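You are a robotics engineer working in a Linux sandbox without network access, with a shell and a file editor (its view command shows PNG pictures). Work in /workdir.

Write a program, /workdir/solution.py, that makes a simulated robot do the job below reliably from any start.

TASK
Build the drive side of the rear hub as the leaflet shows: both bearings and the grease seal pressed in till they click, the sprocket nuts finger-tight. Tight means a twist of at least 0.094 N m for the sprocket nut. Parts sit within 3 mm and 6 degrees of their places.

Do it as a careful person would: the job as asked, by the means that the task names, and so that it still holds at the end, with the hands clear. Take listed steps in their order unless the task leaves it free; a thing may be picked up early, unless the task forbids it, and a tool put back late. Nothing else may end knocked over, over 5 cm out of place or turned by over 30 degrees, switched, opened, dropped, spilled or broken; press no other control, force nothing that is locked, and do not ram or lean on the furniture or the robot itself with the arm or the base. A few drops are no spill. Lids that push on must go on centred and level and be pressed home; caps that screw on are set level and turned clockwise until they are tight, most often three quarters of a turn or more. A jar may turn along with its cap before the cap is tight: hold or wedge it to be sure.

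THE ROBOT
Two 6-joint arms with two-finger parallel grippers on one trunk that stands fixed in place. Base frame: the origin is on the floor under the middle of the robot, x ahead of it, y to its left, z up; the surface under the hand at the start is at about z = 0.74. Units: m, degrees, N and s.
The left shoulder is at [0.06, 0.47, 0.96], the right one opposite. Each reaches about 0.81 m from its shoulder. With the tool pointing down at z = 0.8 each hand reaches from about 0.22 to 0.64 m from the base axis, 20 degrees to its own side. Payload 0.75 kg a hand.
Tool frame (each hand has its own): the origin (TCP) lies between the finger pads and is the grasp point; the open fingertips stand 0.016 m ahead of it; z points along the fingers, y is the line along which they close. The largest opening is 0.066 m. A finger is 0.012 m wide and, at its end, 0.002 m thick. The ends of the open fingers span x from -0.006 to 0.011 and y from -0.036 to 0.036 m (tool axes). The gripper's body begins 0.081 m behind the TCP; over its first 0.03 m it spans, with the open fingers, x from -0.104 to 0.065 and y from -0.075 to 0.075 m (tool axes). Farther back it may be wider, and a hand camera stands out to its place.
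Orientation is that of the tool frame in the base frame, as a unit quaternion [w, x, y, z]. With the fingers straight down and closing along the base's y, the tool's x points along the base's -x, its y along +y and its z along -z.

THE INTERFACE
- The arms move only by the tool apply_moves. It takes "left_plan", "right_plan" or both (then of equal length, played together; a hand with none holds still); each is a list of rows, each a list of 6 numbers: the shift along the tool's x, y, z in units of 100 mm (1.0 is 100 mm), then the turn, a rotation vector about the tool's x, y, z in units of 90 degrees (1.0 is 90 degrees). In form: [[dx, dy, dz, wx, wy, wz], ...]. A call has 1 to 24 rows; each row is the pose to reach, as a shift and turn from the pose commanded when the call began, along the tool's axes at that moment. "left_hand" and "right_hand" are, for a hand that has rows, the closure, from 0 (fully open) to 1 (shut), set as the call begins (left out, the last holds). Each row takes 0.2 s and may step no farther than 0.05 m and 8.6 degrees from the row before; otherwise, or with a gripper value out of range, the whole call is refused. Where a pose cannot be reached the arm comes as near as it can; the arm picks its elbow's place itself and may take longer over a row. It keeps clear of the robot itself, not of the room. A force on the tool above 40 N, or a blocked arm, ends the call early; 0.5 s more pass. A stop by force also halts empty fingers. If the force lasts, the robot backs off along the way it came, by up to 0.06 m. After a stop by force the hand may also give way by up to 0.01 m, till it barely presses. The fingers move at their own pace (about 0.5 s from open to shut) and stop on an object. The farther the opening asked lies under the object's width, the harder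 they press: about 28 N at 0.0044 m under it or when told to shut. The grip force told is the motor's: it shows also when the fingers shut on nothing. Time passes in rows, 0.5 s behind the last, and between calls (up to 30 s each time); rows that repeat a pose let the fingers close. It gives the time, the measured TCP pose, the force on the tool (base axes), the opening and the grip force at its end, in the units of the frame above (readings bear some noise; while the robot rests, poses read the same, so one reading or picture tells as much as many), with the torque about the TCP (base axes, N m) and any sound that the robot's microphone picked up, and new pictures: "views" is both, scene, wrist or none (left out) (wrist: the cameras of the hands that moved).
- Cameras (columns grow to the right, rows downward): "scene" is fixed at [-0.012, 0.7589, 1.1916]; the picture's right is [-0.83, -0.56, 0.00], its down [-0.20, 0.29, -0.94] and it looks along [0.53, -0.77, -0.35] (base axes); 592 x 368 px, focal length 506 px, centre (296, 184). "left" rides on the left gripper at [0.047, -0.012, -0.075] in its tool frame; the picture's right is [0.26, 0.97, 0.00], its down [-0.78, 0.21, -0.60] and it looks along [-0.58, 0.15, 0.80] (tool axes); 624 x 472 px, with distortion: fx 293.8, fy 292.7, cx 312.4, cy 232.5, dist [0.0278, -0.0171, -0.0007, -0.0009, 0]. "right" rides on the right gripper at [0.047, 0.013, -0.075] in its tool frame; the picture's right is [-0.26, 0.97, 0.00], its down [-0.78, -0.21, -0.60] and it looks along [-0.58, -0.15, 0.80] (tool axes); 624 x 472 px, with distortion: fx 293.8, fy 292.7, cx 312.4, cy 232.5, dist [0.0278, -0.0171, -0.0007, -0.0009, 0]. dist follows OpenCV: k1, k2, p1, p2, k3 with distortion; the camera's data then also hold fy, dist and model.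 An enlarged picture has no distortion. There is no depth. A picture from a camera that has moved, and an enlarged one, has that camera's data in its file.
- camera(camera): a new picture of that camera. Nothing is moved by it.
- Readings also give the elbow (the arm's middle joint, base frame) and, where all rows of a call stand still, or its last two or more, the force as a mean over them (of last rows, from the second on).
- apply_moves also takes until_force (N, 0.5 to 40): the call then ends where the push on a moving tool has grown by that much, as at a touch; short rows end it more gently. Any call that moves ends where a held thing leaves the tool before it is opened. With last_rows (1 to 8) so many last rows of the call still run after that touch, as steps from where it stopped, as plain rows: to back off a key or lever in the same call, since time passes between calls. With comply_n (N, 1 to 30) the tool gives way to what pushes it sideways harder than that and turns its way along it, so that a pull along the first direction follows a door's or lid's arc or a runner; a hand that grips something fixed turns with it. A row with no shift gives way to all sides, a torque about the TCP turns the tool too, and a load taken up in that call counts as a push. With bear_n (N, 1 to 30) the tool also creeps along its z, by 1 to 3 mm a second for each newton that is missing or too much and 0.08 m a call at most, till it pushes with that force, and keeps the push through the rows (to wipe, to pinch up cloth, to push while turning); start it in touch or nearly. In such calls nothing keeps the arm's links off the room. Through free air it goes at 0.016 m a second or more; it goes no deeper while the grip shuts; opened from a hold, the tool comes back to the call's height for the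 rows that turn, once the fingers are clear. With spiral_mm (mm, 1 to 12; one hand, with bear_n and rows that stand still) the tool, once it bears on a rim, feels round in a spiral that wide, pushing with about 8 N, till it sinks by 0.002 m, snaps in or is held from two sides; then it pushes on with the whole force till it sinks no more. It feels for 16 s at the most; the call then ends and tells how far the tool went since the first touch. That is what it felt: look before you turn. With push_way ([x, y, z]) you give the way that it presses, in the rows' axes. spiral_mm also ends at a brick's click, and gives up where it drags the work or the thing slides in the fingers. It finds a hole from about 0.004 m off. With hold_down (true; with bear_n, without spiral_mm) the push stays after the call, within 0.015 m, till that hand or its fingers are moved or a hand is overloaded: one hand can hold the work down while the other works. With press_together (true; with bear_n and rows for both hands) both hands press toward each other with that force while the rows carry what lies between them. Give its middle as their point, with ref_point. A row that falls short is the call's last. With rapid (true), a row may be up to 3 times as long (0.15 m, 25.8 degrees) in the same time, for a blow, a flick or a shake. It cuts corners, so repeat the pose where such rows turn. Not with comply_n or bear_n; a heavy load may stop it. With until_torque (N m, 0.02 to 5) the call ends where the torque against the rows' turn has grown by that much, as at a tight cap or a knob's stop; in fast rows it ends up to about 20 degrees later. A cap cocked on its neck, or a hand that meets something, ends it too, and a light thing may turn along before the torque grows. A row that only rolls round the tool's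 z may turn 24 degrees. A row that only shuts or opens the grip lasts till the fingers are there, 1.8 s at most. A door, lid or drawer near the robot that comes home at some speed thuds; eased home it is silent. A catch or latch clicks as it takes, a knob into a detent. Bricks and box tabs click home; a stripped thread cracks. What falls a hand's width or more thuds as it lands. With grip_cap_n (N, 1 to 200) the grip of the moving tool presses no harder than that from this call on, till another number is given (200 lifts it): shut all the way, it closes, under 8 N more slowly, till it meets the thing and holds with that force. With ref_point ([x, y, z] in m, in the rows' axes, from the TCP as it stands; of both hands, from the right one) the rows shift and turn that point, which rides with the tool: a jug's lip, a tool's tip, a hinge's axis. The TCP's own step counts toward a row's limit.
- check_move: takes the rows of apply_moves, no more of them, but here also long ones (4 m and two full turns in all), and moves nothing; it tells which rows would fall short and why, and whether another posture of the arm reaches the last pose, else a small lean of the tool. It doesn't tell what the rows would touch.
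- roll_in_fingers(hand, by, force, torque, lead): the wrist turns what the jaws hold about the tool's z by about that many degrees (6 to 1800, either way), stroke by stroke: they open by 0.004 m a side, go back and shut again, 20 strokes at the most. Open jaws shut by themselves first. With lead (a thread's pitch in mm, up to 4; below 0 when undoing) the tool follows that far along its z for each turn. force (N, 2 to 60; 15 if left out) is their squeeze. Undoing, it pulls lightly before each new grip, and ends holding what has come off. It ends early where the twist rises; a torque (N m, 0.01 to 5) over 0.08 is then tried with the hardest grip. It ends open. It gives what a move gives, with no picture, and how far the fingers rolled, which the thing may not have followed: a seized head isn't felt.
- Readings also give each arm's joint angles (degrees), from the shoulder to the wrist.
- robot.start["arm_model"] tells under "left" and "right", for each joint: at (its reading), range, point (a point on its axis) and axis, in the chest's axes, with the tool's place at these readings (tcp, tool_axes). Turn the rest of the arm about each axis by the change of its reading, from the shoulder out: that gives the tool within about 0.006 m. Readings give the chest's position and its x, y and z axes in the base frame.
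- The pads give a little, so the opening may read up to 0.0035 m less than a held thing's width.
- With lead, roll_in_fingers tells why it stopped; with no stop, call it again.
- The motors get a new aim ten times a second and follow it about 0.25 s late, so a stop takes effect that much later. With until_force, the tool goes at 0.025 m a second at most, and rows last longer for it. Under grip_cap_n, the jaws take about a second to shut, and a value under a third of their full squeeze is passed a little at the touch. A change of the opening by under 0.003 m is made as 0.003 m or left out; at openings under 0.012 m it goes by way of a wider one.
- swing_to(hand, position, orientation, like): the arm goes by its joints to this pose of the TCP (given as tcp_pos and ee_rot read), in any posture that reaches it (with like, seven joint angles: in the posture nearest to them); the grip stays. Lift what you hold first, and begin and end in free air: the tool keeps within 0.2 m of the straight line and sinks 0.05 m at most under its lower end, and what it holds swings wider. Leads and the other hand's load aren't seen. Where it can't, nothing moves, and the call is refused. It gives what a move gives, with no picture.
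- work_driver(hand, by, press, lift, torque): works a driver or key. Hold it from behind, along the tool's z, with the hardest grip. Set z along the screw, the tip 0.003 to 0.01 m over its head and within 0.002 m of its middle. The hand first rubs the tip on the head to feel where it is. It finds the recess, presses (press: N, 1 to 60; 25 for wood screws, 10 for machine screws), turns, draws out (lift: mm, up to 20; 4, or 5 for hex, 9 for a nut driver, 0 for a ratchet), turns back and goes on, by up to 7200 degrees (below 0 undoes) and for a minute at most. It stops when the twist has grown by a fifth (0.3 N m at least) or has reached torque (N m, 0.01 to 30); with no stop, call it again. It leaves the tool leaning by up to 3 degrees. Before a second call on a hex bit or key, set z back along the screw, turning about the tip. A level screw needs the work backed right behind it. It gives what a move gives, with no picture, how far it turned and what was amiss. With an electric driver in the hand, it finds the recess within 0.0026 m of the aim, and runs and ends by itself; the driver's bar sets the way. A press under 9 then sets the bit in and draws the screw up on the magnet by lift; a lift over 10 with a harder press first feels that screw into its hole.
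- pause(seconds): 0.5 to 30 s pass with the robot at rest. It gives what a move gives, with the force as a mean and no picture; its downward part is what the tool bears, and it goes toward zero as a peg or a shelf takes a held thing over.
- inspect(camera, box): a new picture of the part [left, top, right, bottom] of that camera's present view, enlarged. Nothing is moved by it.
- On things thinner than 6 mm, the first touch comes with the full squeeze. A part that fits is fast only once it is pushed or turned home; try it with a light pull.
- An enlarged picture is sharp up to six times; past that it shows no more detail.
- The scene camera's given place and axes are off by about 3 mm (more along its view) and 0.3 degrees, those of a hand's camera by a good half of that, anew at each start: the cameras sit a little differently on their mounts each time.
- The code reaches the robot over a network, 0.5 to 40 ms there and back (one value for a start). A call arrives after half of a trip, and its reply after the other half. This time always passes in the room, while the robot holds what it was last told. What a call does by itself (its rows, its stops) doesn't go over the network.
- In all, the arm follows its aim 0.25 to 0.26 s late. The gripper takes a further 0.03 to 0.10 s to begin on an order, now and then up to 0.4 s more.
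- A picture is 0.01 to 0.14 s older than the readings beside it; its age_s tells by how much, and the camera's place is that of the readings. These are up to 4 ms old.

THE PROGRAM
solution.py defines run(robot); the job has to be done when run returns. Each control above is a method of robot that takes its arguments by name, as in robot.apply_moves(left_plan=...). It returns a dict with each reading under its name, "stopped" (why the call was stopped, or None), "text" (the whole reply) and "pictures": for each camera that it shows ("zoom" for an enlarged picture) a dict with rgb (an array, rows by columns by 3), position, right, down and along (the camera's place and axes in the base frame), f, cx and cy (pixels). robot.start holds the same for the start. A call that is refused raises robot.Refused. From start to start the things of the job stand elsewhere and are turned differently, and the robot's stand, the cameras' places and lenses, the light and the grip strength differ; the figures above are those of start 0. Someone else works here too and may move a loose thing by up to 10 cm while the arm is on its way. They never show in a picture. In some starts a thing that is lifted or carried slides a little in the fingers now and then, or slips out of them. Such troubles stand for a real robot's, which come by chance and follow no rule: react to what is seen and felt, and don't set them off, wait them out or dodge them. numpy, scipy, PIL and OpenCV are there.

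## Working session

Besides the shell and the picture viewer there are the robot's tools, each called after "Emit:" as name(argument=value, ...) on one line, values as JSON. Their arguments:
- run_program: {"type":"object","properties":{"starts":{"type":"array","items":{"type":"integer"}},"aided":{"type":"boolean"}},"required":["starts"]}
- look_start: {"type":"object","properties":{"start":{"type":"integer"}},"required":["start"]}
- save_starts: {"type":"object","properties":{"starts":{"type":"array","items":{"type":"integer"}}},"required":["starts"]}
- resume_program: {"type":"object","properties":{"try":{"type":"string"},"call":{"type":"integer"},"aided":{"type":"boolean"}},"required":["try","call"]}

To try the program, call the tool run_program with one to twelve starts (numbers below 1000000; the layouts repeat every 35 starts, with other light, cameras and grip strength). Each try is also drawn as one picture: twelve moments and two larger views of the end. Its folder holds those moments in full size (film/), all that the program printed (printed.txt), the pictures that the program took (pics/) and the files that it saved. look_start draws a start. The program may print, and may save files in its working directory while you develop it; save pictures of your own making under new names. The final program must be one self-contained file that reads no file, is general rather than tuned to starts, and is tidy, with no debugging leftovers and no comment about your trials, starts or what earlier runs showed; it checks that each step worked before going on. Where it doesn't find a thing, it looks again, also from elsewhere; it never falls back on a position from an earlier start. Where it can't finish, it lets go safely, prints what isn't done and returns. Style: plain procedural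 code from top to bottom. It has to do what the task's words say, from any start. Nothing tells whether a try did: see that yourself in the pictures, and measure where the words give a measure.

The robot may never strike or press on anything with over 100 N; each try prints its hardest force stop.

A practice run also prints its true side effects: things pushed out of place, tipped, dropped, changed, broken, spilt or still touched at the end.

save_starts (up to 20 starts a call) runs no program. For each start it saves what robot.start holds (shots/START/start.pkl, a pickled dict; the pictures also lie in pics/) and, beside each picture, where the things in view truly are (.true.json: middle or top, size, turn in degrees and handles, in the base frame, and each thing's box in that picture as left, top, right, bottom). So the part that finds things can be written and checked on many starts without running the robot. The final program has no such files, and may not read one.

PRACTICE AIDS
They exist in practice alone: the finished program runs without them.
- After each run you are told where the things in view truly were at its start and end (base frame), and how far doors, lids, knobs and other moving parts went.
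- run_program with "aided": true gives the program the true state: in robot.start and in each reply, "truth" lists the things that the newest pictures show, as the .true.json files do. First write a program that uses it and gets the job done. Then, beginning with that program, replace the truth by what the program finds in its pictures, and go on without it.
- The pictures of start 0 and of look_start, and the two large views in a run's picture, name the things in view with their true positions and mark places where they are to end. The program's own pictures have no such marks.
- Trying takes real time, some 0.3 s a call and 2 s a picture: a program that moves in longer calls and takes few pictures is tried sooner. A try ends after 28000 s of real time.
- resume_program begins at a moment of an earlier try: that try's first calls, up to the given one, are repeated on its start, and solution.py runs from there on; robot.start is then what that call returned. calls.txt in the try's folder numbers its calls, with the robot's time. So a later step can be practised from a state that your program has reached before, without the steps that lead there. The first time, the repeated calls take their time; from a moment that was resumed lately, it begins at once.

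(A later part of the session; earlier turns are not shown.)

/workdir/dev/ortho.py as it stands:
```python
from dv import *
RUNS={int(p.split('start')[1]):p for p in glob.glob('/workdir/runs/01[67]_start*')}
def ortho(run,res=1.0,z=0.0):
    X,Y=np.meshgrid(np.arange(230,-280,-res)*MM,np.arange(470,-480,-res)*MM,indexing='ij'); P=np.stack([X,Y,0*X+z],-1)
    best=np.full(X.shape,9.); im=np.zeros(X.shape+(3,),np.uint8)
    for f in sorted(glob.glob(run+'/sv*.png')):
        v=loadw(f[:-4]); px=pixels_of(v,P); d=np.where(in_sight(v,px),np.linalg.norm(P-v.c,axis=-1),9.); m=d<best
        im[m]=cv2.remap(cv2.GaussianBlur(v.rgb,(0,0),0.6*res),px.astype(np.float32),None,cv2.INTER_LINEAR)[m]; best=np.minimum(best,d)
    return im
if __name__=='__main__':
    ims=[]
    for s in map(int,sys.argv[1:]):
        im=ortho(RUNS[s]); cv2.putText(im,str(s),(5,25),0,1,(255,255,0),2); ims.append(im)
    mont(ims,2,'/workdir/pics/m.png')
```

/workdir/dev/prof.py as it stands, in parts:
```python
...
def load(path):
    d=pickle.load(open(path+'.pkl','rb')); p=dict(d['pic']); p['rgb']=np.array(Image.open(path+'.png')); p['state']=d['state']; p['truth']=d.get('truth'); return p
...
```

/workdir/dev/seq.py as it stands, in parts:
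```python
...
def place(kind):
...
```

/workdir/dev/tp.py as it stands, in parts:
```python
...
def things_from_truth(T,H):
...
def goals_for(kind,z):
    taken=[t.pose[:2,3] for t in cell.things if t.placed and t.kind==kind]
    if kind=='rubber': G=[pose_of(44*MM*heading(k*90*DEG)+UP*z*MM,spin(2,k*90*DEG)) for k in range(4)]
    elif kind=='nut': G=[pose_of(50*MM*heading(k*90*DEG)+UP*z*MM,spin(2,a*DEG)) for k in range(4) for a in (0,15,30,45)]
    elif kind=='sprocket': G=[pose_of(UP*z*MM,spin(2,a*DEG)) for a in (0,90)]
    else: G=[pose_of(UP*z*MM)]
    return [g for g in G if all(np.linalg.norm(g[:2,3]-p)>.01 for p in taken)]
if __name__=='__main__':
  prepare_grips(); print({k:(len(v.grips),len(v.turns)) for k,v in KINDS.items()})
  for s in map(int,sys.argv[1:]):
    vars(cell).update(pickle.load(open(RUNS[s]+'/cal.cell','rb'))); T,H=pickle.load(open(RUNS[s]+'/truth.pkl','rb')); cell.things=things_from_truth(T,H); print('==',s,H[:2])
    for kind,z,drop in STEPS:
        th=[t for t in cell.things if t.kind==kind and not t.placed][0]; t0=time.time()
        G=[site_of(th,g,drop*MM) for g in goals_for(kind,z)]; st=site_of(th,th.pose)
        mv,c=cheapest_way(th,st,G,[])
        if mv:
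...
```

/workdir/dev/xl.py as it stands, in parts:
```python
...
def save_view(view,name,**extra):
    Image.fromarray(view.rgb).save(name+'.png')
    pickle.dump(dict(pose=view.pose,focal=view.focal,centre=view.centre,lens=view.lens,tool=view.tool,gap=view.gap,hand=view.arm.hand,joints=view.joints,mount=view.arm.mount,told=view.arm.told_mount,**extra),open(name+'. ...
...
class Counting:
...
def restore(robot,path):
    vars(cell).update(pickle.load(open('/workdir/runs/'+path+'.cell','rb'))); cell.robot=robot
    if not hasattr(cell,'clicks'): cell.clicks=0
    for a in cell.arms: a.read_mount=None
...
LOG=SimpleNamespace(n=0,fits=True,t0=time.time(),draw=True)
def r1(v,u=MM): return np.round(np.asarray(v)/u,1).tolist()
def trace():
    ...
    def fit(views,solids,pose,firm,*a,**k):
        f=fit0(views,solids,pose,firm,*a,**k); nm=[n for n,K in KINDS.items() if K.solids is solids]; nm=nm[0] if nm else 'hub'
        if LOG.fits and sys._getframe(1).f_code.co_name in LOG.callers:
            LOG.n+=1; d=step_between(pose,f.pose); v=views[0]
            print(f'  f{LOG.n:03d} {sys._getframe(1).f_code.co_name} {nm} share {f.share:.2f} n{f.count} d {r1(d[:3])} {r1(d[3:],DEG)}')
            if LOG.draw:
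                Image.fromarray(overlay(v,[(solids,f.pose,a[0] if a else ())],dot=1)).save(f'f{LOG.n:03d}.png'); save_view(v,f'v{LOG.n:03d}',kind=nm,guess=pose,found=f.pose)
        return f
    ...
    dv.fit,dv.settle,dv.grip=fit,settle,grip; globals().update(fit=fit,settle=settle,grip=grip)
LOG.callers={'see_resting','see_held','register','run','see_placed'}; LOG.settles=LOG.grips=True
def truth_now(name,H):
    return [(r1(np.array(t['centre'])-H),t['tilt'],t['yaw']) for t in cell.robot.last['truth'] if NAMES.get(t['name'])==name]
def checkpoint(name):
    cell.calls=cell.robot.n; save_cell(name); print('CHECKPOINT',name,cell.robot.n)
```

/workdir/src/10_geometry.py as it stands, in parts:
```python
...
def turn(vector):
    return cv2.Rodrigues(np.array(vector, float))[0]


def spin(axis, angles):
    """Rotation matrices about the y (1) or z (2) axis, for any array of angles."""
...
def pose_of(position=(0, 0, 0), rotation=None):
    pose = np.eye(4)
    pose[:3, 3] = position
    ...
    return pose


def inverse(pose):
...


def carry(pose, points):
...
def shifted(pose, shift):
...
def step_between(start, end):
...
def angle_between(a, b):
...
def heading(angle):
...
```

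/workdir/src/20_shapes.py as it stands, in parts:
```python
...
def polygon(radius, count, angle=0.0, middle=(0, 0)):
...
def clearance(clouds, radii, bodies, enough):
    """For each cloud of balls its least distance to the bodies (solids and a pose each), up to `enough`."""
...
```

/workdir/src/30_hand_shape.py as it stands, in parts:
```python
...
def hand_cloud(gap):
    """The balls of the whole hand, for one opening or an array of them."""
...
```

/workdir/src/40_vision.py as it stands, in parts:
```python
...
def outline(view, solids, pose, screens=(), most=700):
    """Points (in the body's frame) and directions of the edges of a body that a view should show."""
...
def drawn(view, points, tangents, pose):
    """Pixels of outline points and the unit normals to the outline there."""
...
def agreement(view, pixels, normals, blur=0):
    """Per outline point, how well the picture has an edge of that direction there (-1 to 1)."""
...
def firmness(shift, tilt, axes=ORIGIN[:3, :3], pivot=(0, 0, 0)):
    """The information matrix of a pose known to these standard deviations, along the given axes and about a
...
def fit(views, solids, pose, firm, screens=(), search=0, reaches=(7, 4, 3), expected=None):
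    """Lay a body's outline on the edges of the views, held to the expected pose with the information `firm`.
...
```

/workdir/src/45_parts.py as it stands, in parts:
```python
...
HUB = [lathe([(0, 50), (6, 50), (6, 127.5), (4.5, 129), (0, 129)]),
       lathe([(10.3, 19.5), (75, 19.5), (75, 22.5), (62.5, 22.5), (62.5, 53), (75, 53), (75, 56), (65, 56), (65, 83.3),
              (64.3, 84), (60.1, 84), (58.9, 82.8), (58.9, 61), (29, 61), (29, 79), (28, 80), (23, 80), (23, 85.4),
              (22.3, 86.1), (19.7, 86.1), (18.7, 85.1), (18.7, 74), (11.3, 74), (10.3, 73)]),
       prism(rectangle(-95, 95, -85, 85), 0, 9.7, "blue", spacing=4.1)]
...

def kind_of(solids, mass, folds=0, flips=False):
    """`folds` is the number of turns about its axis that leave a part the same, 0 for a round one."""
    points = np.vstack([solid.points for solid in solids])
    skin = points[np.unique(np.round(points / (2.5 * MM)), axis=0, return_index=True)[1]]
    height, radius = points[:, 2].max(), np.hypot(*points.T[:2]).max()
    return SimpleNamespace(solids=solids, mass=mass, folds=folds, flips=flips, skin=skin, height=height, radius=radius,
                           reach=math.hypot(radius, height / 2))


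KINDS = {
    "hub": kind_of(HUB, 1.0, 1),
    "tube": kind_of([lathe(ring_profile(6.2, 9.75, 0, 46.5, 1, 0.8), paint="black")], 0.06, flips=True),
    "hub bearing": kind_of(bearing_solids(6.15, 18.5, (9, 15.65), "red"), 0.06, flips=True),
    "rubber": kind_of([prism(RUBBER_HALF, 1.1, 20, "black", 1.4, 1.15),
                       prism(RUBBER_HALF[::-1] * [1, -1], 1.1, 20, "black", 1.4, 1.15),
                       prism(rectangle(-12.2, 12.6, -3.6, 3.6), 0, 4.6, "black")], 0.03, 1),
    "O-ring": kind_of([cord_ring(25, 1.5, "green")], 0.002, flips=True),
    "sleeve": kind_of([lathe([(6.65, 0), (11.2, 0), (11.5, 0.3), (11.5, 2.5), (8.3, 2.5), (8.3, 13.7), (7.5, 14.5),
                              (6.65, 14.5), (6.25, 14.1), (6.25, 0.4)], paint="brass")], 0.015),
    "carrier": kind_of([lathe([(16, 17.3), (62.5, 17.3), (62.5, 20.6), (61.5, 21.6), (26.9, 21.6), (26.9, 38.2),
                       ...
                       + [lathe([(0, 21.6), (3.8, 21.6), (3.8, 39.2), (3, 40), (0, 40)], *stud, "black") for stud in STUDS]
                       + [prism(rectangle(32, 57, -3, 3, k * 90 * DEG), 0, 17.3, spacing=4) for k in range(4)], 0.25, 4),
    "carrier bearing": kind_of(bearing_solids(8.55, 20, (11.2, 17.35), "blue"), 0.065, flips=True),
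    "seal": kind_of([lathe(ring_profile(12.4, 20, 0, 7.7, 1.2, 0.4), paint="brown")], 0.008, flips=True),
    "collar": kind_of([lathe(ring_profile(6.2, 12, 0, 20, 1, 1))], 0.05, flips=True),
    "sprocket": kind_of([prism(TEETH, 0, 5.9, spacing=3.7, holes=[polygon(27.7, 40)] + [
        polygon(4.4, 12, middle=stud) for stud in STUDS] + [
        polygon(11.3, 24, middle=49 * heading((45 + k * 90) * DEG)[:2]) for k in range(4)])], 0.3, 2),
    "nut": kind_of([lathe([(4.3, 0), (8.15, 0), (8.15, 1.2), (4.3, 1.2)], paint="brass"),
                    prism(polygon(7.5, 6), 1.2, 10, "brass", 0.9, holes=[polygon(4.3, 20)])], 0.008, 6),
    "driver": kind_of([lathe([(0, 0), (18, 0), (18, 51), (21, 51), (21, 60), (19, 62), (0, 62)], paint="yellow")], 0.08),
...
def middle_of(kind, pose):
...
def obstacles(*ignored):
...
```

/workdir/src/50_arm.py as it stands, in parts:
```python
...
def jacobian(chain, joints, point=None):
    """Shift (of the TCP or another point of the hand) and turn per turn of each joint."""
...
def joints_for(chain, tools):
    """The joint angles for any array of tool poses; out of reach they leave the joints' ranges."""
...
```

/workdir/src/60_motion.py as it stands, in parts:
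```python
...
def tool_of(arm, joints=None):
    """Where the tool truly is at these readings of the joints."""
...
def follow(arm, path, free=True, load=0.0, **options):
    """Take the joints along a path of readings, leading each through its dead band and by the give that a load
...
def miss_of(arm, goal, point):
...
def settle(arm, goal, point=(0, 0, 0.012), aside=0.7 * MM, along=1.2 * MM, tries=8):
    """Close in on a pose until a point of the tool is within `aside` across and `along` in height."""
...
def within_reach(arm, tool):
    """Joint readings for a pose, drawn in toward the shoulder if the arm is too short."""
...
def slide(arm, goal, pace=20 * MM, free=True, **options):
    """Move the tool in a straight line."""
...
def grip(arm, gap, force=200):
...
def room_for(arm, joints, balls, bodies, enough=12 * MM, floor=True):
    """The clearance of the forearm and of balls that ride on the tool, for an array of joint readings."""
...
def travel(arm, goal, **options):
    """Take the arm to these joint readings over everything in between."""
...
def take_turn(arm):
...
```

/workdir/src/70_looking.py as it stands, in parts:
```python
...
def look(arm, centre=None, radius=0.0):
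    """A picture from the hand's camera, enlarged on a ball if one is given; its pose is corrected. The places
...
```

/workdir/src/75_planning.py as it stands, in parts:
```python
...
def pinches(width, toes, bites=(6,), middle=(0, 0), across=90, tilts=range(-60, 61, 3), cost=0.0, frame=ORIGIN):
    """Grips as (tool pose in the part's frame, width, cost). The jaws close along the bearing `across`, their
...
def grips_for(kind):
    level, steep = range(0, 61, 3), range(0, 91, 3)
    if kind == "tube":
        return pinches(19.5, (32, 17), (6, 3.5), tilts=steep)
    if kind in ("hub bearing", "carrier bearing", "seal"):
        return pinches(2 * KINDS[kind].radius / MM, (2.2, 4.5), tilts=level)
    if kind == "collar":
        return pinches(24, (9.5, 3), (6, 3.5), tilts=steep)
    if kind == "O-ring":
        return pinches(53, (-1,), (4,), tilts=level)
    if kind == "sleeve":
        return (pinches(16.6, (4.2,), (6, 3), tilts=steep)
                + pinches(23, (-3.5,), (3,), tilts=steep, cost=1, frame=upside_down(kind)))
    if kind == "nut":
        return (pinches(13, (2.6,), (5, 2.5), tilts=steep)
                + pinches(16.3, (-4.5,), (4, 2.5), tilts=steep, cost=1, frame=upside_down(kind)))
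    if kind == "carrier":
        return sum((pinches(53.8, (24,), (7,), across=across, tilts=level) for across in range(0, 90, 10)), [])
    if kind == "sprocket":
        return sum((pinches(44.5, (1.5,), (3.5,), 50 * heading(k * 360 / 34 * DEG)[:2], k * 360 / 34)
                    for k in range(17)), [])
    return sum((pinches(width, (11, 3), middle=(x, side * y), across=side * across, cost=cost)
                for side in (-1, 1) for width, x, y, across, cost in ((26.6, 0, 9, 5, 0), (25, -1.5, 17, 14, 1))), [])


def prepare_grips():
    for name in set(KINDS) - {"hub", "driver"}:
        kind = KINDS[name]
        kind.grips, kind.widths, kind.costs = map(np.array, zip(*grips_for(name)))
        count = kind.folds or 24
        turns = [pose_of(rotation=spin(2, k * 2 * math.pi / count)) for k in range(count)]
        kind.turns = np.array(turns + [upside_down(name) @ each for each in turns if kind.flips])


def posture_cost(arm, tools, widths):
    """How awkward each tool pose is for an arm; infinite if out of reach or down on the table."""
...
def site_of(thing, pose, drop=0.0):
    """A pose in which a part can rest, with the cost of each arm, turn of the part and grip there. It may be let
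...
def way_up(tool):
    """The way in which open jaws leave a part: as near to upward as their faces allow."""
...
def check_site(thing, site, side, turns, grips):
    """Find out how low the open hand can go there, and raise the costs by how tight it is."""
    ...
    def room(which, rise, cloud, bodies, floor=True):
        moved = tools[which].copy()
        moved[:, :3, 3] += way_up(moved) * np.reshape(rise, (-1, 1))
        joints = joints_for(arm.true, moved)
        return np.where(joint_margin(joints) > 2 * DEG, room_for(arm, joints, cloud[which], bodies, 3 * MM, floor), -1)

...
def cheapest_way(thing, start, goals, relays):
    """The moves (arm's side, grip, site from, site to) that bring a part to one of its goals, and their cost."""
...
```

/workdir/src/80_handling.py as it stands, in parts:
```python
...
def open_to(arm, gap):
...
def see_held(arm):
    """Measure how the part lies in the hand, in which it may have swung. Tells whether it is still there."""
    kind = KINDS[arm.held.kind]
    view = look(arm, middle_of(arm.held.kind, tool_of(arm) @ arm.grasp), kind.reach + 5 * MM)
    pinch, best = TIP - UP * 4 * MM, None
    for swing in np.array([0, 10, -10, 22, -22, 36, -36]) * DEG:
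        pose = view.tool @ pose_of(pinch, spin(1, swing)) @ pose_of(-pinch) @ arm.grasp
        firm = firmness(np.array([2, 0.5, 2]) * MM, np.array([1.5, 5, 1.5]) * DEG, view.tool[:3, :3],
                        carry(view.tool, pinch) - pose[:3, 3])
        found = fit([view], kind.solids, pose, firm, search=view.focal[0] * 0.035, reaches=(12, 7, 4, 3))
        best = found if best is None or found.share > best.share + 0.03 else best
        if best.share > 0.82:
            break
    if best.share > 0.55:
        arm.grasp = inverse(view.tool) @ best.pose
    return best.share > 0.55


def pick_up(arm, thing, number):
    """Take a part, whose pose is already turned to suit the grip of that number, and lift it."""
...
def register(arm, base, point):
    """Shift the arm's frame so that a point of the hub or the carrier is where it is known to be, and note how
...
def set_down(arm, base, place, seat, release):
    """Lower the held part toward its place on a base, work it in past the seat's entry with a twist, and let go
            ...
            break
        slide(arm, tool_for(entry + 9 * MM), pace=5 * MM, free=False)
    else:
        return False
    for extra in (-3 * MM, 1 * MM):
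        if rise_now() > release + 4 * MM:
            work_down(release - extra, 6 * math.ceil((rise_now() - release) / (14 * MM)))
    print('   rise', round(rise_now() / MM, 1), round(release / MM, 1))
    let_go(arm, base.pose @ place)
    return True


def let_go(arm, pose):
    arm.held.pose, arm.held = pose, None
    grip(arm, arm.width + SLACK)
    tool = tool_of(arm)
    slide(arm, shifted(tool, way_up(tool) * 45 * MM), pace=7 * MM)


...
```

View /workdir/pics/m.png

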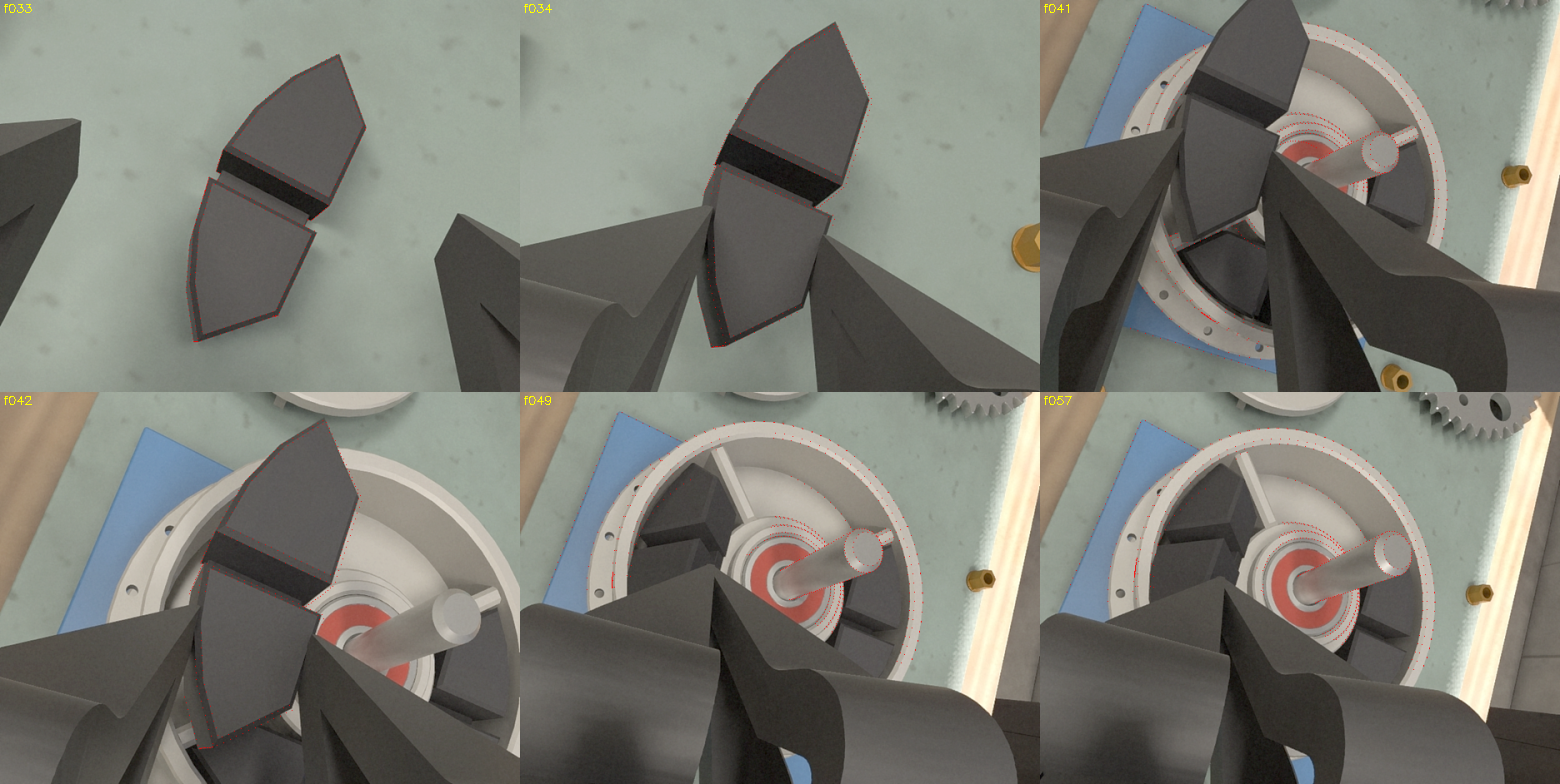

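```bash
cd /workdir
python3 - <<'E'
p='src/75_planning.py'; s=open(p).read()
a=s.index("    return sum((pinches(width, (11, 3), middle=(x, side * y)"); b=s.index("def prepare_grips")
s=s[:a]+'''    return sum((pinches(27.5, (11, 3), middle=(0.2, side * 8), across=0) for side in (-1, 1)), [])


'''+s[b:]
open(p,'w').write(s)
p='src/80_handling.py'; s=open(p).read()
s=s.replace("if best.share > 0.82:","if best.share > 0.72:")
open(p,'w').write(s)
p='dev/tp.py'; s=open(p).read()
s=s.replace("  prepare_grips(); print({k:(len(v.grips),len(v.turns)) for k,v in KINDS.items()})\n","  prepare_grips(); ONLY=os.environ.get('ONLY')\n")
s=s.replace("cell.things=things_from_truth(T,H); print","cell.things=things_from_truth(T,H)+[SimpleNamespace(kind='hub',pose=ORIGIN,placed=True)]; print")
s=s.replace("t0=time.time()\n","t0=time.time()\n        if ONLY and kind not in ONLY.split(','): th.pose=goals_for(kind,z)[0]; th.placed=True; continue\n")
open(p,'w').write(s)
E
cat > dev/pock.py <<'E'
from tp import *
prepare_grips()
vars(cell).update(pickle.load(open(RUNS[0]+'/cal.cell','rb'))); cell.things=[SimpleNamespace(kind='hub',pose=ORIGIN,placed=True)]
th=SimpleNamespace(kind='rubber',pose=ORIGIN,placed=False); sh=[a.true.shoulder.copy() for a in cell.arms]; K=KINDS['rubber']
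for hx,hy in ((.48,0),(.53,0),(.58,0),(.58,.05),(.58,.15),(.48,.2)):
    for a,s in zip(cell.arms,sh): a.true.shoulder=s-[hx-.53,hy,0]
    out=[]
    for g in goals_for('rubber',61):
        S=site_of(th,g,15*MM); o=[]
        for side in (0,1):
            t,k=np.nonzero(np.isfinite(S.cost[side]))
            if len(t): check_site(th,S,side,t,k)
            c=S.cost[side,0]+K.costs/2; k=c.argmin()
            o.append(f'{c[k]:.1f}/{angle_between((g@K.grips[k])[:3,2],-UP)/DEG:.0f}/{np.isfinite(c).sum()}' if np.isfinite(c[k]) else '-')
        out.append(' '.join(o))
    print(hx,hy,' | '.join(out))
E
python3 dev/pock.py
```

```text
0.48 0 3.4/48/33 2.7/42/44 | 2.0/27/69 3.5/48/34 | 2.0/27/69 2.0/27/75 | 4.2/51/11 2.0/27/77
0.53 0 - - | 2.3/33/52 - | 2.3/33/51 2.1/27/59 | - 2.1/27/59
0.58 0 - - | 3.2/48/32 - | 3.9/51/19 3.1/45/39 | - 2.7/42/41
0.58 0.05 - - | 2.3/33/51 - | 2.7/39/47 - | - -
0.58 0.15 - - | 2.0/27/75 - | 2.0/27/81 - | 2.2/30/55 -
0.48 0.2 2.0/27/108 - | 2.0/27/121 - | 2.0/27/145 - | 2.0/27/105 -
```

```bash
cd /workdir; cat > dev/pock.py <<'E'
from tp import *
prepare_grips()
vars(cell).update(pickle.load(open(RUNS[0]+'/cal.cell','rb'))); cell.things=[SimpleNamespace(kind='hub',pose=ORIGIN,placed=True)]
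th=SimpleNamespace(kind='rubber',pose=ORIGIN,placed=False); sh=[a.true.shoulder.copy() for a in cell.arms]; K=KINDS['rubber']
def rolled(g,roll,out=0):
    edge=np.array([.014,0,.001])
    p=g@pose_of(edge+[out*MM,0,0],spin(1,-roll*DEG))@pose_of(-edge)
    for h in range(0,40):
        q=shifted(p,UP*h*MM); c=clearance(carry(q,K.skin)[None],np.zeros(len(K.skin)),[(HUB,ORIGIN)],.003)[0]
        if c>.4*MM: return q,h
for roll in (0,6,12,18,24,30):
    print(roll,[(o,rolled(goals_for('rubber',61)[0],roll,o)[1]) for o in (-1,-.5,0,.5,1,2,3)])
for hx,hy in ((.48,0),(.53,0),(.53,.05),(.53,.1),(.58,0),(.58,.05),(.58,.1),(.58,.15),(.58,.2)):
    for a,s in zip(cell.arms,sh): a.true.shoulder=s-[hx-.53,hy,0]
    out=[]
    for roll in (0,6,12,18,24,30):
        g,h=rolled(goals_for('rubber',61)[0],roll)
        S=site_of(th,g,(16+roll*.55-h)*MM); side=0
        t,k=np.nonzero(np.isfinite(S.cost[side]))
        if len(t): check_site(th,S,side,t,k)
        c=S.cost[side,0]+K.costs/2; c=c+1e3*(np.abs(K.grips[:,2,2])<math.cos(49*DEG)); k=c.argmin()
        out.append(f'{c[k]:.1f}/t{angle_between((K.grips[k])[:3,2],-UP)/DEG:.0f}/low{(carry(g,K.skin)[:,2].min()+S.rise[side,0,k])/MM:.0f}/n{(c<99).sum()}' if c[k]<99 else '-')
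    print(hx,hy,' | '.join(out))
E
python3 dev/pock.py
```

```text
0 [(-1, 20), (-0.5, 1), (0, 1), (0.5, 21), (1, 22), (2, 23), (3, 24)]
6 [(-1, 22), (-0.5, 16), (0, 14), (0.5, 22), (1, 23), (2, 24), (3, 24)]
12 [(-1, 22), (-0.5, 20), (0, 17), (0.5, 24), (1, 25), (2, 25), (3, 26)]
18 [(-1, 22), (-0.5, 22), (0, 20), (0.5, 26), (1, 26), (2, 27), (3, 27)]
24 [(-1, 25), (-0.5, 23), (0, 27), (0.5, 28), (1, 28), (2, 29), (3, 29)]
30 [(-1, 28), (-0.5, 29), (0, 29), (0.5, 29), (1, 30), (2, 30), (3, 30)]
0.48 0 3.1/t48/low76/n17 | 1.7/t42/low74/n17 | 1.8/t33/low77/n4 | - | - | -
0.53 0 - | - | - | - | - | -
0.53 0.05 - | 2.6/t42/low74/n13 | 2.2/t33/low77/n4 | - | - | -
0.53 0.1 2.9/t42/low76/n25 | 1.4/t33/low74/n17 | 1.6/t33/low77/n4 | - | - | -
0.58 0 - | - | - | - | - | -
0.58 0.05 - | - | - | - | - | -
0.58 0.1 - | - | 4.2/t33/low77/n1 | - | - | -
0.58 0.15 - | 3.2/t42/low74/n12 | 2.3/t33/low77/n4 | - | - | -
0.58 0.2 - | 2.1/t33/low74/n17 | 1.7/t33/low77/n4 | - | - | -
```

```bash
cd /workdir; sed -i 's/(16+roll\*.55-h)\*MM/(45-h)*MM/; s/^for roll in (0,6,12,18,24,30):/for roll in ():/' dev/pock.py; python3 dev/pock.py
```

```text
0.48 0 3.1/t48/low76/n33 | 1.7/t42/low74/n62 | 1.7/t36/low79/n35 | 2.3/t45/low81/n6 | - | -
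0.53 0 - | - | 3.7/t48/low79/n11 | 3.0/t45/low81/n6 | - | -
0.53 0.05 - | 2.6/t42/low74/n40 | 2.1/t36/low79/n34 | 2.3/t45/low81/n6 | - | -
0.53 0.1 2.9/t42/low76/n50 | 1.4/t33/low74/n82 | 1.6/t33/low77/n35 | 2.3/t45/low81/n6 | - | -
0.58 0 - | - | - | - | - | -
0.58 0.05 - | - | - | - | - | -
0.58 0.1 - | - | 3.6/t42/low79/n20 | 2.9/t45/low81/n6 | - | -
0.58 0.15 - | 3.2/t42/low74/n28 | 2.2/t36/low79/n35 | 2.3/t45/low81/n6 | - | -
0.58 0.2 - | 2.1/t33/low74/n82 | 1.7/t36/low79/n35 | 2.3/t45/low81/n6 | - | -
```

```bash
cd /workdir; python3 - <<'E'
p='src/75_planning.py'; s=open(p).read()
s=s.replace("moved[:, :3, 3] += way_up(moved) * np.reshape(rise, (-1, 1))","moved[:, :3, 3] += (UP if site.drop else way_up(moved)) * np.reshape(rise, (-1, 1))")
open(p,'w').write(s)
E
sed -i 's/49\*DEG/55*DEG/; s/for hx,hy in .*/for hx,hy in ((.53,0),(.53,.05),(.58,0),(.58,.05),(.58,.1)):/; s/for roll in (0,6,12,18,24,30):/for roll in (6,12,18,22,26,30,35):/' dev/pock.py; python3 dev/pock.py; python3 - <<'E'
import sys; sys.path.insert(0,'/workdir/dev')
from tp import *
vars(cell).update(pickle.load(open(RUNS[0]+'/cal.cell','rb')))
for s in (0,1,3,4,5,9,12,17):
    c=pickle.load(open(RUNS[s]+'/cal.cell','rb')); print(s,[ (r1(a.true.shoulder),r1(a.true.offsets,DEG)) for a in c['arms']][0])
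print(cell.arms[0].true.lengths)
E
```

```text
0.53 0 - | 3.5/t54/low79/n19 | 2.9/t45/low79/n34 | 2.3/t39/low78/n35 | 2.4/t42/low80/n34 | 2.9/t39/low79/n32 | 3.7/t45/low81/n31
0.53 0.05 2.5/t42/low74/n55 | 1.9/t36/low77/n76 | 2.0/t36/low77/n42 | 1.9/t39/low78/n35 | 2.4/t42/low80/n34 | 2.9/t39/low79/n32 | 3.6/t45/low81/n31
0.58 0 - | - | - | - | - | - | 4.6/t42/low81/n22
0.58 0.05 - | - | - | 3.3/t39/low78/n31 | 3.1/t42/low80/n34 | 3.2/t39/low79/n32 | 3.5/t42/low81/n31
0.58 0.1 - | 3.5/t42/low77/n23 | 2.7/t36/low77/n40 | 2.0/t39/low78/n35 | 2.4/t42/low80/n34 | 2.9/t39/low79/n32 | 3.4/t42/low81/n31
0 ([-482.6, 472.4, 213.5], [0.0, -0.3, -0.4, -2.1, -3.2, -2.7])
1 ([-420.3, 374.2, 213.5], [0.0, -0.3, 0.5, -5.6, -0.9, 2.3])
3 ([-465.2, 371.1, 212.1], [-0.0, -0.4, 0.7, -2.6, 0.6, -0.7])
4 ([-414.7, 472.0, 211.3], [0.0, -0.3, -0.4, -1.9, 2.2, -0.8])
5 ([-519.6, 467.9, 211.1], [-0.0, -0.0, -0.1, 1.6, 0.3, 1.7])
9 ([-469.3, 367.4, 211.8], [-0.0, -0.0, -0.1, 2.5, 0.2, 1.9])
12 ([-469.4, 468.3, 211.6], [0.0, 0.1, -0.8, 2.1, 1.2, -3.1])
17 ([-519.8, 422.1, 212.8], [-0.0, -0.2, 0.1, -2.5, -0.3, 2.7])
[0.3059 0.2999 0.1997]
```

```bash
cd /workdir; cat >> src/40_vision.py <<'E'


def best_fit(view, solids, poses, firm_for, screens=(), search=12, tries=3):
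    """The best of the fits that start from the most promising of many poses."""
    scores, steps = [], np.linspace(-search, search, 2 * min(6, math.ceil(search / 3)) + 1)
    shifts = np.stack(np.meshgrid(steps, steps), -1).reshape(-1, 1, 2)
    for pose in poses:
        points, tangents = outline(view, solids, pose, most=70)
        if len(points) < 12:
            scores.append(-1.0)
        else:
            pixels, normals = drawn(view, points, tangents, pose)
            scores.append(agreement(view, pixels + shifts, normals, 2 if search < 25 else 3).mean(1).max())
    fits = [fit([view], solids, poses[k], firm_for(poses[k]), screens, search, (9, 6, 4, 3))
            for k in np.argsort(scores)[:-tries - 1:-1]]
    return max(fits, key=lambda found: found.share)
E
python3 - <<'E'
p='src/80_handling.py'; s=open(p).read()
a=s.index('def let_go')
s=s[:a]+'''def let_go(arm, pose, way=UP):
    arm.held.pose, arm.held = pose, None
    grip(arm, arm.width + SLACK)
    slide(arm, shifted(tool_of(arm), way * 45 * MM), pace=7 * MM)
    grip(arm, WIDEST)


def plan_press(thing, points, gap):
    """The best arm, tool pose and leading corner for setting the fingertips, `gap` apart, on one of some points."""
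    azimuth, tilt, roll = (grid.ravel() * DEG for grid in np.meshgrid(range(0, 360, 10), range(9, 58, 3), (0, 180)))
    tools = np.tile(np.eye(4), (len(tilt), 1, 1))
    tools[:, :3, :3] = spin(2, azimuth) @ spin(1, math.pi - tilt) @ spin(2, roll)
    toes = TOES[(tools[:, 2, :3] @ TOES.T).argmin(1)]
    for point in points:
        tools[:, :3, 3] = point - np.einsum("nij,nj->ni", tools[:, :3, :3], toes)
        costs = np.array([posture_cost(arm, tools, gap) + 4 * np.sin(tilt) ** 2 + 0.7 * arm.parked for arm in cell.arms])
        order = np.argsort(costs, axis=None)[:min(150, np.isfinite(costs).sum())]
        for side, k in np.array(np.unravel_index(order, costs.shape)).T:
            arm = cell.arms[side]
            path = joints_for(arm.true, np.array([shifted(tools[k], UP * rise * MM) for rise in (1, 12, 25, 45)]))
            if room_for(arm, path, hand_cloud(gap), obstacles(thing), 3 * MM).min() > 0.8 * MM:
                return arm, tools[k], toes[k]
    return None


def press(thing, base, points, proud, gap, forces):
    """Press with the fingertips on a part that stands `proud` above one of these points, harder and harder until it
    clicks. Returns the arm that did it."""
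    plan = plan_press(thing, points, gap)
    if plan is None:
        return None
    arm, tool, toe = plan
    point, clicks = carry(tool, toe), cell.clicks
    take_turn(arm)
    travel(arm, within_reach(arm, shifted(tool, UP * (proud + 40 * MM))), **open_to(arm, WIDEST))
    register(arm, base, point)
    grip(arm, gap)
    near = shifted(tool, UP * (proud + 6 * MM))
    slide(arm, shifted(near, UP * 10 * MM), pace=8 * MM)
    settle(arm, near, toe, aside=0.8 * MM, along=3 * MM)
    slide(arm, shifted(near, -UP * 7 * MM), pace=3 * MM, free=False)
    for force in forces:
        for _ in range(6):
            height = carry(tool_of(arm), toe)[2]
            joints = within_reach(arm, shifted(tool, UP * max(height - point[2] - 0.5 * MM, -1 * MM)))
            follow(arm, [joints], free=False, load=-force * jacobian(arm.true, joints, carry(tool_of(arm), toe))[2])
            if not point[2] + 1 * MM < carry(tool_of(arm), toe)[2] < height - 1 * MM:
                break
        if cell.clicks > clicks or arm.astray:
            break
    print('   pressed', force, np.round(miss_of(arm, tool, toe) / np.r_[[MM] * 3, [DEG] * 3], 1))
    follow(arm, [arm.joints], free=False)
    slide(arm, shifted(tool, UP * (proud + 45 * MM)), pace=8 * MM)
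    grip(arm, WIDEST)
    return arm


def see_placed(arm, thing, base, place, seat):
    """Find a part at or over its place. Tells whether it was seen."""
    kind, goal = KINDS[thing.kind], base.pose @ place
    register(arm, base, middle_of(thing.kind, goal))
    goal, screens = base.pose @ place, obstacles(thing)
    middle = middle_of(thing.kind, goal)

    def firm_for(pose):
        return firmness(2 * MM, np.array([5, 5, 3]) * DEG, pivot=middle_of(thing.kind, pose) - pose[:3, 3])

    view = look(arm, middle, kind.reach + 12 * MM)
    found = fit([view], kind.solids, goal, firm_for(goal), screens, view.focal[0] * 0.015, (7, 4, 3))
    if found.share < 0.75:
        highest = seat.entry + kind.height / 2 - middle[2]
        view = look(arm, middle + UP * highest / 2, kind.reach + highest / 2 + 8 * MM)
        leans = [np.zeros(3)] + [heading(k * 45 * DEG) * tilt * DEG for k in range(8) for tilt in (11, 24)]
        poses = [pose_of(middle + UP * rise, turn(lean)) @ pose_of(-middle) @ goal
                 for rise in np.arange(0, highest + 3 * MM, 4 * MM) for lean in leans]
        found = max(found, best_fit(view, kind.solids, poses, firm_for, screens, view.focal[0] * 0.03),
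                    key=lambda each: each.share)
    if found.share > 0.55:
        thing.pose = found.pose
    print('   seen', thing.kind, round(found.share, 2), found.count, np.round(step_between(goal, found.pose) / np.r_[[MM] * 3, [DEG] * 3], 1))
    return found.share > 0.55


def high_spots(thing, goal):
    """Points on the top of a part and how far each stands above its height at the goal, the highest first."""
    kind = KINDS[thing.kind]
    spots = np.vstack([solid.points for solid in kind.solids])
    spots = np.unique(np.round(np.vstack([spots * [share, share, 0] for share in (0.6, 0.7, 0.8, 0.9)]) / (2 * MM)), axis=0) * 2 * MM
    down = -thing.pose[2, :3] * np.sign(thing.pose[2, 2]) * [0, 0, 1]
    return spots
'''
open(p,'w').write(s)
E
```

```text
(no output)
```

```bash
cd /workdir; python3 - <<'E'
p='src/80_handling.py'; s=open(p).read()
a=s.index('def high_spots')
s=s[:a]+'''def push_level(arm, thing, base, place, seat):
    """Look at a part that was let go, and push down what stands up until it lies in its place."""
    kind = KINDS[thing.kind]
    for attempt in range(7):
        if arm is None or not see_placed(arm, thing, base, place, seat):
            return False
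        goal = base.pose @ place
        spots, level = carry(thing.pose, kind.spots), goal[2, 3] + kind.spots[0, 2]
        aside = np.hypot(*(middle_of(thing.kind, thing.pose) - middle_of(thing.kind, goal))[:2])
        if spots[:, 2].max() < level + seat.proud and aside < 2.5 * MM:
            return True
        if attempt == 6 or aside > 9 * MM:
            return False
        highest = spots[np.argsort(-spots[:, 2])[:len(spots) // 2]]
        arm = press(thing, base, highest, level, 0.0, (4, 7 + 2 * attempt))
'''
s=s.replace('''def plan_press(thing, points, gap):
    """The best arm, tool pose and leading corner for setting the fingertips, `gap` apart, on one of some points."""''','''def plan_press(thing, spots, level, gap):
    """The best arm, tool pose and leading corner for pushing one of some spots down to a level, and that spot."""''')
s=s.replace('''    for point in points:
        tools[:, :3, 3] = point - np''','''    for spot in spots:
        tools[:, :3, 3] = np.r_[spot[:2], level] - np''').replace("return arm, tools[k], toes[k]\n","return arm, tools[k], toes[k], spot\n")
s=s.replace('''def press(thing, base, points, proud, gap, forces):
    """Press with the fingertips on a part that stands `proud` above one of these points, harder and harder until it
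    clicks. Returns the arm that did it."""
    plan = plan_press(thing, points, gap)
    if plan is None:
        return None
    arm, tool, toe = plan
    point, clicks = carry(tool, toe), cell.clicks
''','''def press(thing, base, spots, level, gap, forces):
    """Press a part down to a level with the fingertips, `gap` apart about one of these spots, harder and harder
    until it clicks. Returns the arm that did it."""
    plan = plan_press(thing, spots, level, gap)
    if plan is None:
        return None
    arm, tool, toe, spot = plan
    point, proud, clicks = carry(tool, toe), spot[2] - level, cell.clicks
''')
s=s.replace("    let_go(arm, base.pose @ place)\n","    let_go(arm, base.pose @ place)\n")
open(p,'w').write(s)

p='src/45_parts.py'; s=open(p).read()
s=s.replace('''def kind_of(solids, mass, folds=0, flips=False):
    """`folds` is the number of turns about its axis that leave a part the same, 0 for a round one."""''','''def kind_of(solids, mass, spots=((0, 0),), top=None, folds=0, flips=False):
    """`spots` are places on a part's top for a fingertip to push on, and `folds` is the number of turns about its
    axis that leave it the same, 0 for a round one."""''')
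s=s.replace("reach=math.hypot(radius, height / 2))","reach=math.hypot(radius, height / 2),\n                           spots=np.c_[np.array(spots) * MM, np.full(len(spots), top * MM if top else height)])")
s=s.replace('kind_of(HUB, 1.0, 1)','kind_of(HUB, 1.0, folds=1)')
s=s.replace('paint="black")], 0.06, flips=True)','paint="black")], 0.06, polygon(8.3, 12), flips=True)')
s=s.replace('"red"), 0.06, flips','"red"), 0.06, polygon(14, 12), flips')
s=s.replace('0, 4.6, "black")], 0.03, 1)','0, 4.6, "black")], 0.03,\n                      [(x, side * y) for x, y in ((-8, 11), (7, 10), (-8, 22), (2, 25)) for side in (-1, 1)], folds=1)')
s=s.replace('"green")], 0.002, flips','"green")], 0.002, polygon(25.5, 16), flips')
s=s.replace('paint="brass")], 0.015)','paint="brass")], 0.015, polygon(7.6, 12))')
s=s.replace('for k in range(4)], 0.25, 4)','for k in range(4)], 0.25,\n                       polygon(50, 8, 22.5 * DEG), 21.6, folds=4)')
s=s.replace('"blue"), 0.065, flips','"blue"), 0.065, polygon(14.5, 12), flips')
s=s.replace('paint="brown")], 0.008, flips','paint="brown")], 0.008, polygon(16.5, 12), flips')
s=s.replace('1, 1))], 0.05, flips','1, 1))], 0.05, polygon(9.3, 12), flips')
s=s.replace('for k in range(4)])], 0.3, 2)','for k in range(4)])], 0.3,\n                        polygon(58, 8, 20 * DEG), folds=2)')
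s=s.replace('20)])], 0.008, 6)','20)])], 0.008, folds=6)')
open(p,'w').write(s)
E
cat > src/90_job.py <<'E'


# ---------------------------------------------------------------- the job, as the leaflet shows it

def seat_of(kind, base, height, over, entry, drop, twist=7.0, proud=1.8, press=None):
    """Heights are in mm over the tray: of the part's foot at its place, of what it passes over on its way there, and
    of the entry at which it starts to fit closely. It is let go up to `drop` above its place."""
    return SimpleNamespace(kind=kind, base=base, height=height * MM, over=over * MM, entry=entry * MM, drop=drop * MM,
                           twist=twist * DEG, proud=proud * MM, press=press)


CARRIER_HEIGHT = 68.8
SEATS = ([seat_of("tube", "hub", 26.5, 129, 129, 36),
          seat_of("hub bearing", "hub", 74, 129, 129, 14, proud=3, press=27 * MM)]
         + [seat_of("rubber", "hub", 61, 84, 84, 16, twist=2)] * 4
         + [seat_of("O-ring", "hub", 80, 129, 86, 7, twist=0),
            seat_of("sleeve", "hub", 86, 129, 129, 4),
            seat_of("carrier", "hub", CARRIER_HEIGHT, 129, 81, 2, twist=2),
            seat_of("carrier bearing", "carrier", 88.5, 129, 107.5, 21, proud=3, press=24 * MM),
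            seat_of("seal", "carrier", 100.5, 129, 107.5, 9, proud=3, press=32 * MM),
            seat_of("collar", "hub", 100.5, 129, 129, 8),
            seat_of("sprocket", "carrier", 90.4, 129, 108.8, 20, twist=1.5)])


def base_of(seat):
    return next(thing for thing in cell.things if thing.kind == seat.base and thing.placed)


def places_for(seat):
    """The free places for a part, in the frame of its base."""
    base = base_of(seat)
    height = seat.height - (CARRIER_HEIGHT * MM if seat.base == "carrier" else 0.0)
    radius = {"rubber": 44 * MM, "nut": 50 * MM}.get(seat.kind, 0.0)
    count = 4 if radius else 2 if seat.kind == "sprocket" else 1
    places = [pose_of(radius * heading(k * 90 * DEG) + UP * height, spin(2, k * 90 * DEG)) for k in range(count)]
    taken = [thing.pose[:2, 3] for thing in cell.things if thing.placed and thing.kind == seat.kind]
    return [place for place in places if all(np.hypot(*((base.pose @ place)[:2, 3] - at)) > 15 * MM for at in taken)]


def goals_for(thing, seat):
    """The sites at which a part may be let go. A rubber may go in outer side up, which brings its pocket in reach."""
    base, kind, goals = base_of(seat), KINDS[thing.kind], []
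    for place in places_for(seat):
        for roll, rise in ((0, 0), (8, 15), (15, 19), (22, 23), (29, 28), (35, 31)) if seat.kind == "rubber" else ((0, 0),):
            edge = np.array([14 * MM, 0, 0])
            pose = base.pose @ place @ pose_of(edge + UP * rise * MM, spin(1, -roll * DEG)) @ pose_of(-edge)
            site = site_of(thing, pose, 6 * MM if roll else seat.drop)
            site.cost += roll / 8
            site.place = place
            goals.append(site)
    return goals


def move_part(thing, seat):
    """Make the next move with a part. Returns the arm and the place if that brought it to its seat."""
    kind, base = KINDS[thing.kind], base_of(seat)
    moves, _ = cheapest_way(thing, site_of(thing, thing.pose), goals_for(thing, seat), [])
    side, number, here, there = moves[0]
    arm, before, after = cell.arms[side], here.cost[side, :, number].argmin(), there.cost[side, :, number].argmin()
    goal = inverse(base.pose) @ there.pose @ kind.turns[after]
    print('==', thing.kind, arm.hand, 'cost', round(_ - 5, 1), 'tilt', round(angle_between((goal @ kind.grips[number])[:3, 2], -UP) / DEG), 'roll', round(angle_between(there.pose[:3, 2], UP) / DEG), 'rise', round(there.rise[side, after, number] / MM))
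    thing.pose = thing.pose @ kind.turns[before]
    if pick_up(arm, thing, number) and set_down(arm, base, goal, seat, there.rise[side, after, number]):
        return arm, there.place
    return None


def press_home(thing, base, place, seat):
    for _ in range(3):
        clicks, top = cell.clicks, middle_of(thing.kind, thing.pose) + UP * KINDS[thing.kind].height / 2
        level = (base.pose @ place)[2, 3] + KINDS[thing.kind].height
        arm = press(thing, base, [np.r_[(base.pose @ place)[:2, 3], top[2]]], level, seat.press, range(8, 29, 4))
        if arm is None or not push_level(arm, thing, base, place, seat):
            return False
        if cell.clicks > clicks:
            return True
    return False


def fit_part(seat):
    loose = [thing for thing in cell.things if thing.kind == seat.kind and not thing.placed]
    thing = min(loose, key=lambda each: cheapest_way(each, site_of(each, each.pose), goals_for(each, seat), [])[1]) if len(loose) > 1 else loose[0]
    arm, place = move_part(thing, seat)
    base = base_of(seat)
    thing.placed = push_level(arm, thing, base, place, seat) and (not seat.press or press_home(thing, base, place, seat))
    if thing.placed and seat.kind != "carrier":
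        thing.pose = base.pose @ place
    return thing.placed
E
cat > dev/seq.py <<'E'
from tp import *
from dv import goals_for
import xl
def begin(robot,path,truthrun=None,n=None):
    restore(Counting(robot,0),path); cell.robot.n=n or cell.calls; trace(); prepare_grips(); LOG.settles=LOG.grips=False
    if truthrun:
        T,cell.H=pickle.load(open(f'/workdir/runs/{truthrun}/truth.pkl','rb')); cell.things=things_from_truth(T,cell.H)
    if not any(t.kind=='hub' for t in cell.things): cell.hub=SimpleNamespace(kind='hub',pose=ORIGIN,placed=True); cell.things.append(cell.hub)
def peek(arm,kind,r=.07):
    LOG.n+=1; save_view(dv.look(arm,UP*.09,r),f'f{LOG.n:03d}'); print(f'  f{LOG.n:03d} now',truth_now(kind,cell.H))
def steps(a,b):
    for k in range(a,b):
        s=SEATS[k]; t0=time.time(); ok=dv.fit_part(s)
        print('DONE' if ok else 'FAILED',s.kind,[t for t in truth_now(s.kind,cell.H) if abs(t[0][0])<60 and abs(t[0][1])<60],f'{time.time()-t0:.0f}s'); checkpoint(f's{k}')
        if not ok: return False
    return True
E
python3 - <<'E'
p='/workdir/dev/xl.py'; s=open(p).read()
s=s.replace("            print(f'  f{LOG.n:03d} {sys","            (print if LOG.loud else LOG.quiet)(f'  f{LOG.n:03d} {sys")
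s=s.replace("LOG.settles=LOG.grips=True","LOG.settles=LOG.grips=True; LOG.loud=False; LOG.quiet=lambda s: open('fits.txt','a').write(s+'\\n')")
s=s.replace("'run','see_placed'}","'run','see_placed','<listcomp>','best_fit'}")
open(p,'w').write(s)
E
cat > solution.py <<'E'
import sys; sys.path.insert(0,'/workdir/dev')
from seq import *
def run(robot):
    begin(robot,'031_start0/rubber1')
    steps(4,13)
E
```

```text
(no output)
```

Emit:
resume_program(try="031_start0", call=193, aided=true)

```text
start 0: the program crashed; ended at 289 s after 24 calls; force stops 0; side effects: none; picture: runs/032_start0/film.png
truly, at the start (base frame, m): distance tube middle [0.63, 0.356, 0.772], turned -63.0 degrees; sealing ring middle [0.6, 0.3, 0.765], turned -90.0 degrees; cush rubber middle [0.46, 0.147, 0.759], turned 121.0 degrees; cush rubber middle [0.473, 0.337, 0.759], turned -98.0 degrees; cush rubber middle [0.503, 0.24, 0.759], turned 101.0 degrees; cush rubber middle [0.393, 0.245, 0.759], turned 92.0 degrees; flanged sleeve middle [0.356, 0.146, 0.756], turned -144.0 degrees; sprocket carrier middle [0.575, -0.185, 0.769], turned -90.0 degrees; axle collar middle [0.346, 0.085, 0.759], turned 138.0 degrees; rear sprocket middle [0.423, -0.27, 0.762], turned -90.0 degrees; hub bearing middle [0.643, 0.251, 0.755], turned 49.0 degrees; carrier bearing middle [0.657, -0.305, 0.753], turned -119.0 degrees; grease seal middle [0.517, -0.301, 0.753], turned 2.0 degrees; sprocket nut middle [0.404, 0.067, 0.754], turned -90.0 degrees; sprocket nut middle [0.351, -0.093, 0.754], turned -132.0 degrees; sprocket nut middle [0.561, 0.16, 0.754], turned -86.0 degrees
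truly, at the end (base frame, m): sealing ring middle [0.6, 0.3, 0.765], turned -90.0 degrees; cush rubber middle [0.53, 0.045, 0.819], turned 91.0 degrees; cush rubber middle [0.473, 0.337, 0.759], turned -98.0 degrees; cush rubber middle [0.574, 0.0, 0.819], turned 0.0 degrees; cush rubber middle [0.486, 0.001, 0.819], turned -180.0 degrees; flanged sleeve middle [0.356, 0.146, 0.756], turned -144.0 degrees; sprocket carrier middle [0.575, -0.185, 0.769], turned -90.0 degrees; axle collar middle [0.346, 0.085, 0.759], turned 138.0 degrees; rear sprocket middle [0.423, -0.27, 0.762], turned -90.0 degrees; hub bearing middle [0.53, 0.0, 0.828], turned 33.0 degrees; carrier bearing middle [0.657, -0.305, 0.753], turned -119.0 degrees; grease seal middle [0.517, -0.301, 0.753], turned 2.0 degrees; sprocket nut middle [0.404, 0.067, 0.754], turned -90.0 degrees; sprocket nut middle [0.561, 0.16, 0.754], turned -86.0 degrees; sprocket nut middle [0.577, 0.124, 0.754], turned 99.0 degrees; rear hub middle [0.53, 0.0, 0.813], turned -90.0 degrees
== rubber left cost 6.4 tilt 39 roll 15 rise 4
   in [ -0.6  -0.2 -10.1] 6.0
   rise 0.7 4.0
   seen rubber 0.87 415 [-0.6 -0.6  0.8 -0.2 -0.1  0. ]
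DONE rubber [([0.0, 45.0, 70.0], 0, 91.0), ([44.0, 0.0, 70.0], 0, 0.0), ([-44.0, 1.0, 70.0], 0, -180.0)] 60s
CHECKPOINT s4 217
Traceback (most recent call last):
  File "solution.py", line 5, in run
    steps(4,13)
    ~~~~~^^^^^^
  File "/workdir/dev/seq.py", line 13, in steps
    s=SEATS[k]; t0=time.time(); ok=dv.fit_part(s)
                                   ~~~~~~~~~~~^^^
  File "/workdir/src/90_job.py", line 83, in fit_part
    arm, place = move_part(thing, seat)
                 ~~~~~~~~~^^^^^^^^^^^^^
  File "/workdir/src/90_job.py", line 58, in move_part
    side, number, here, there = moves[0]
                                ~~~~~^^^
IndexError: list index out of range
```

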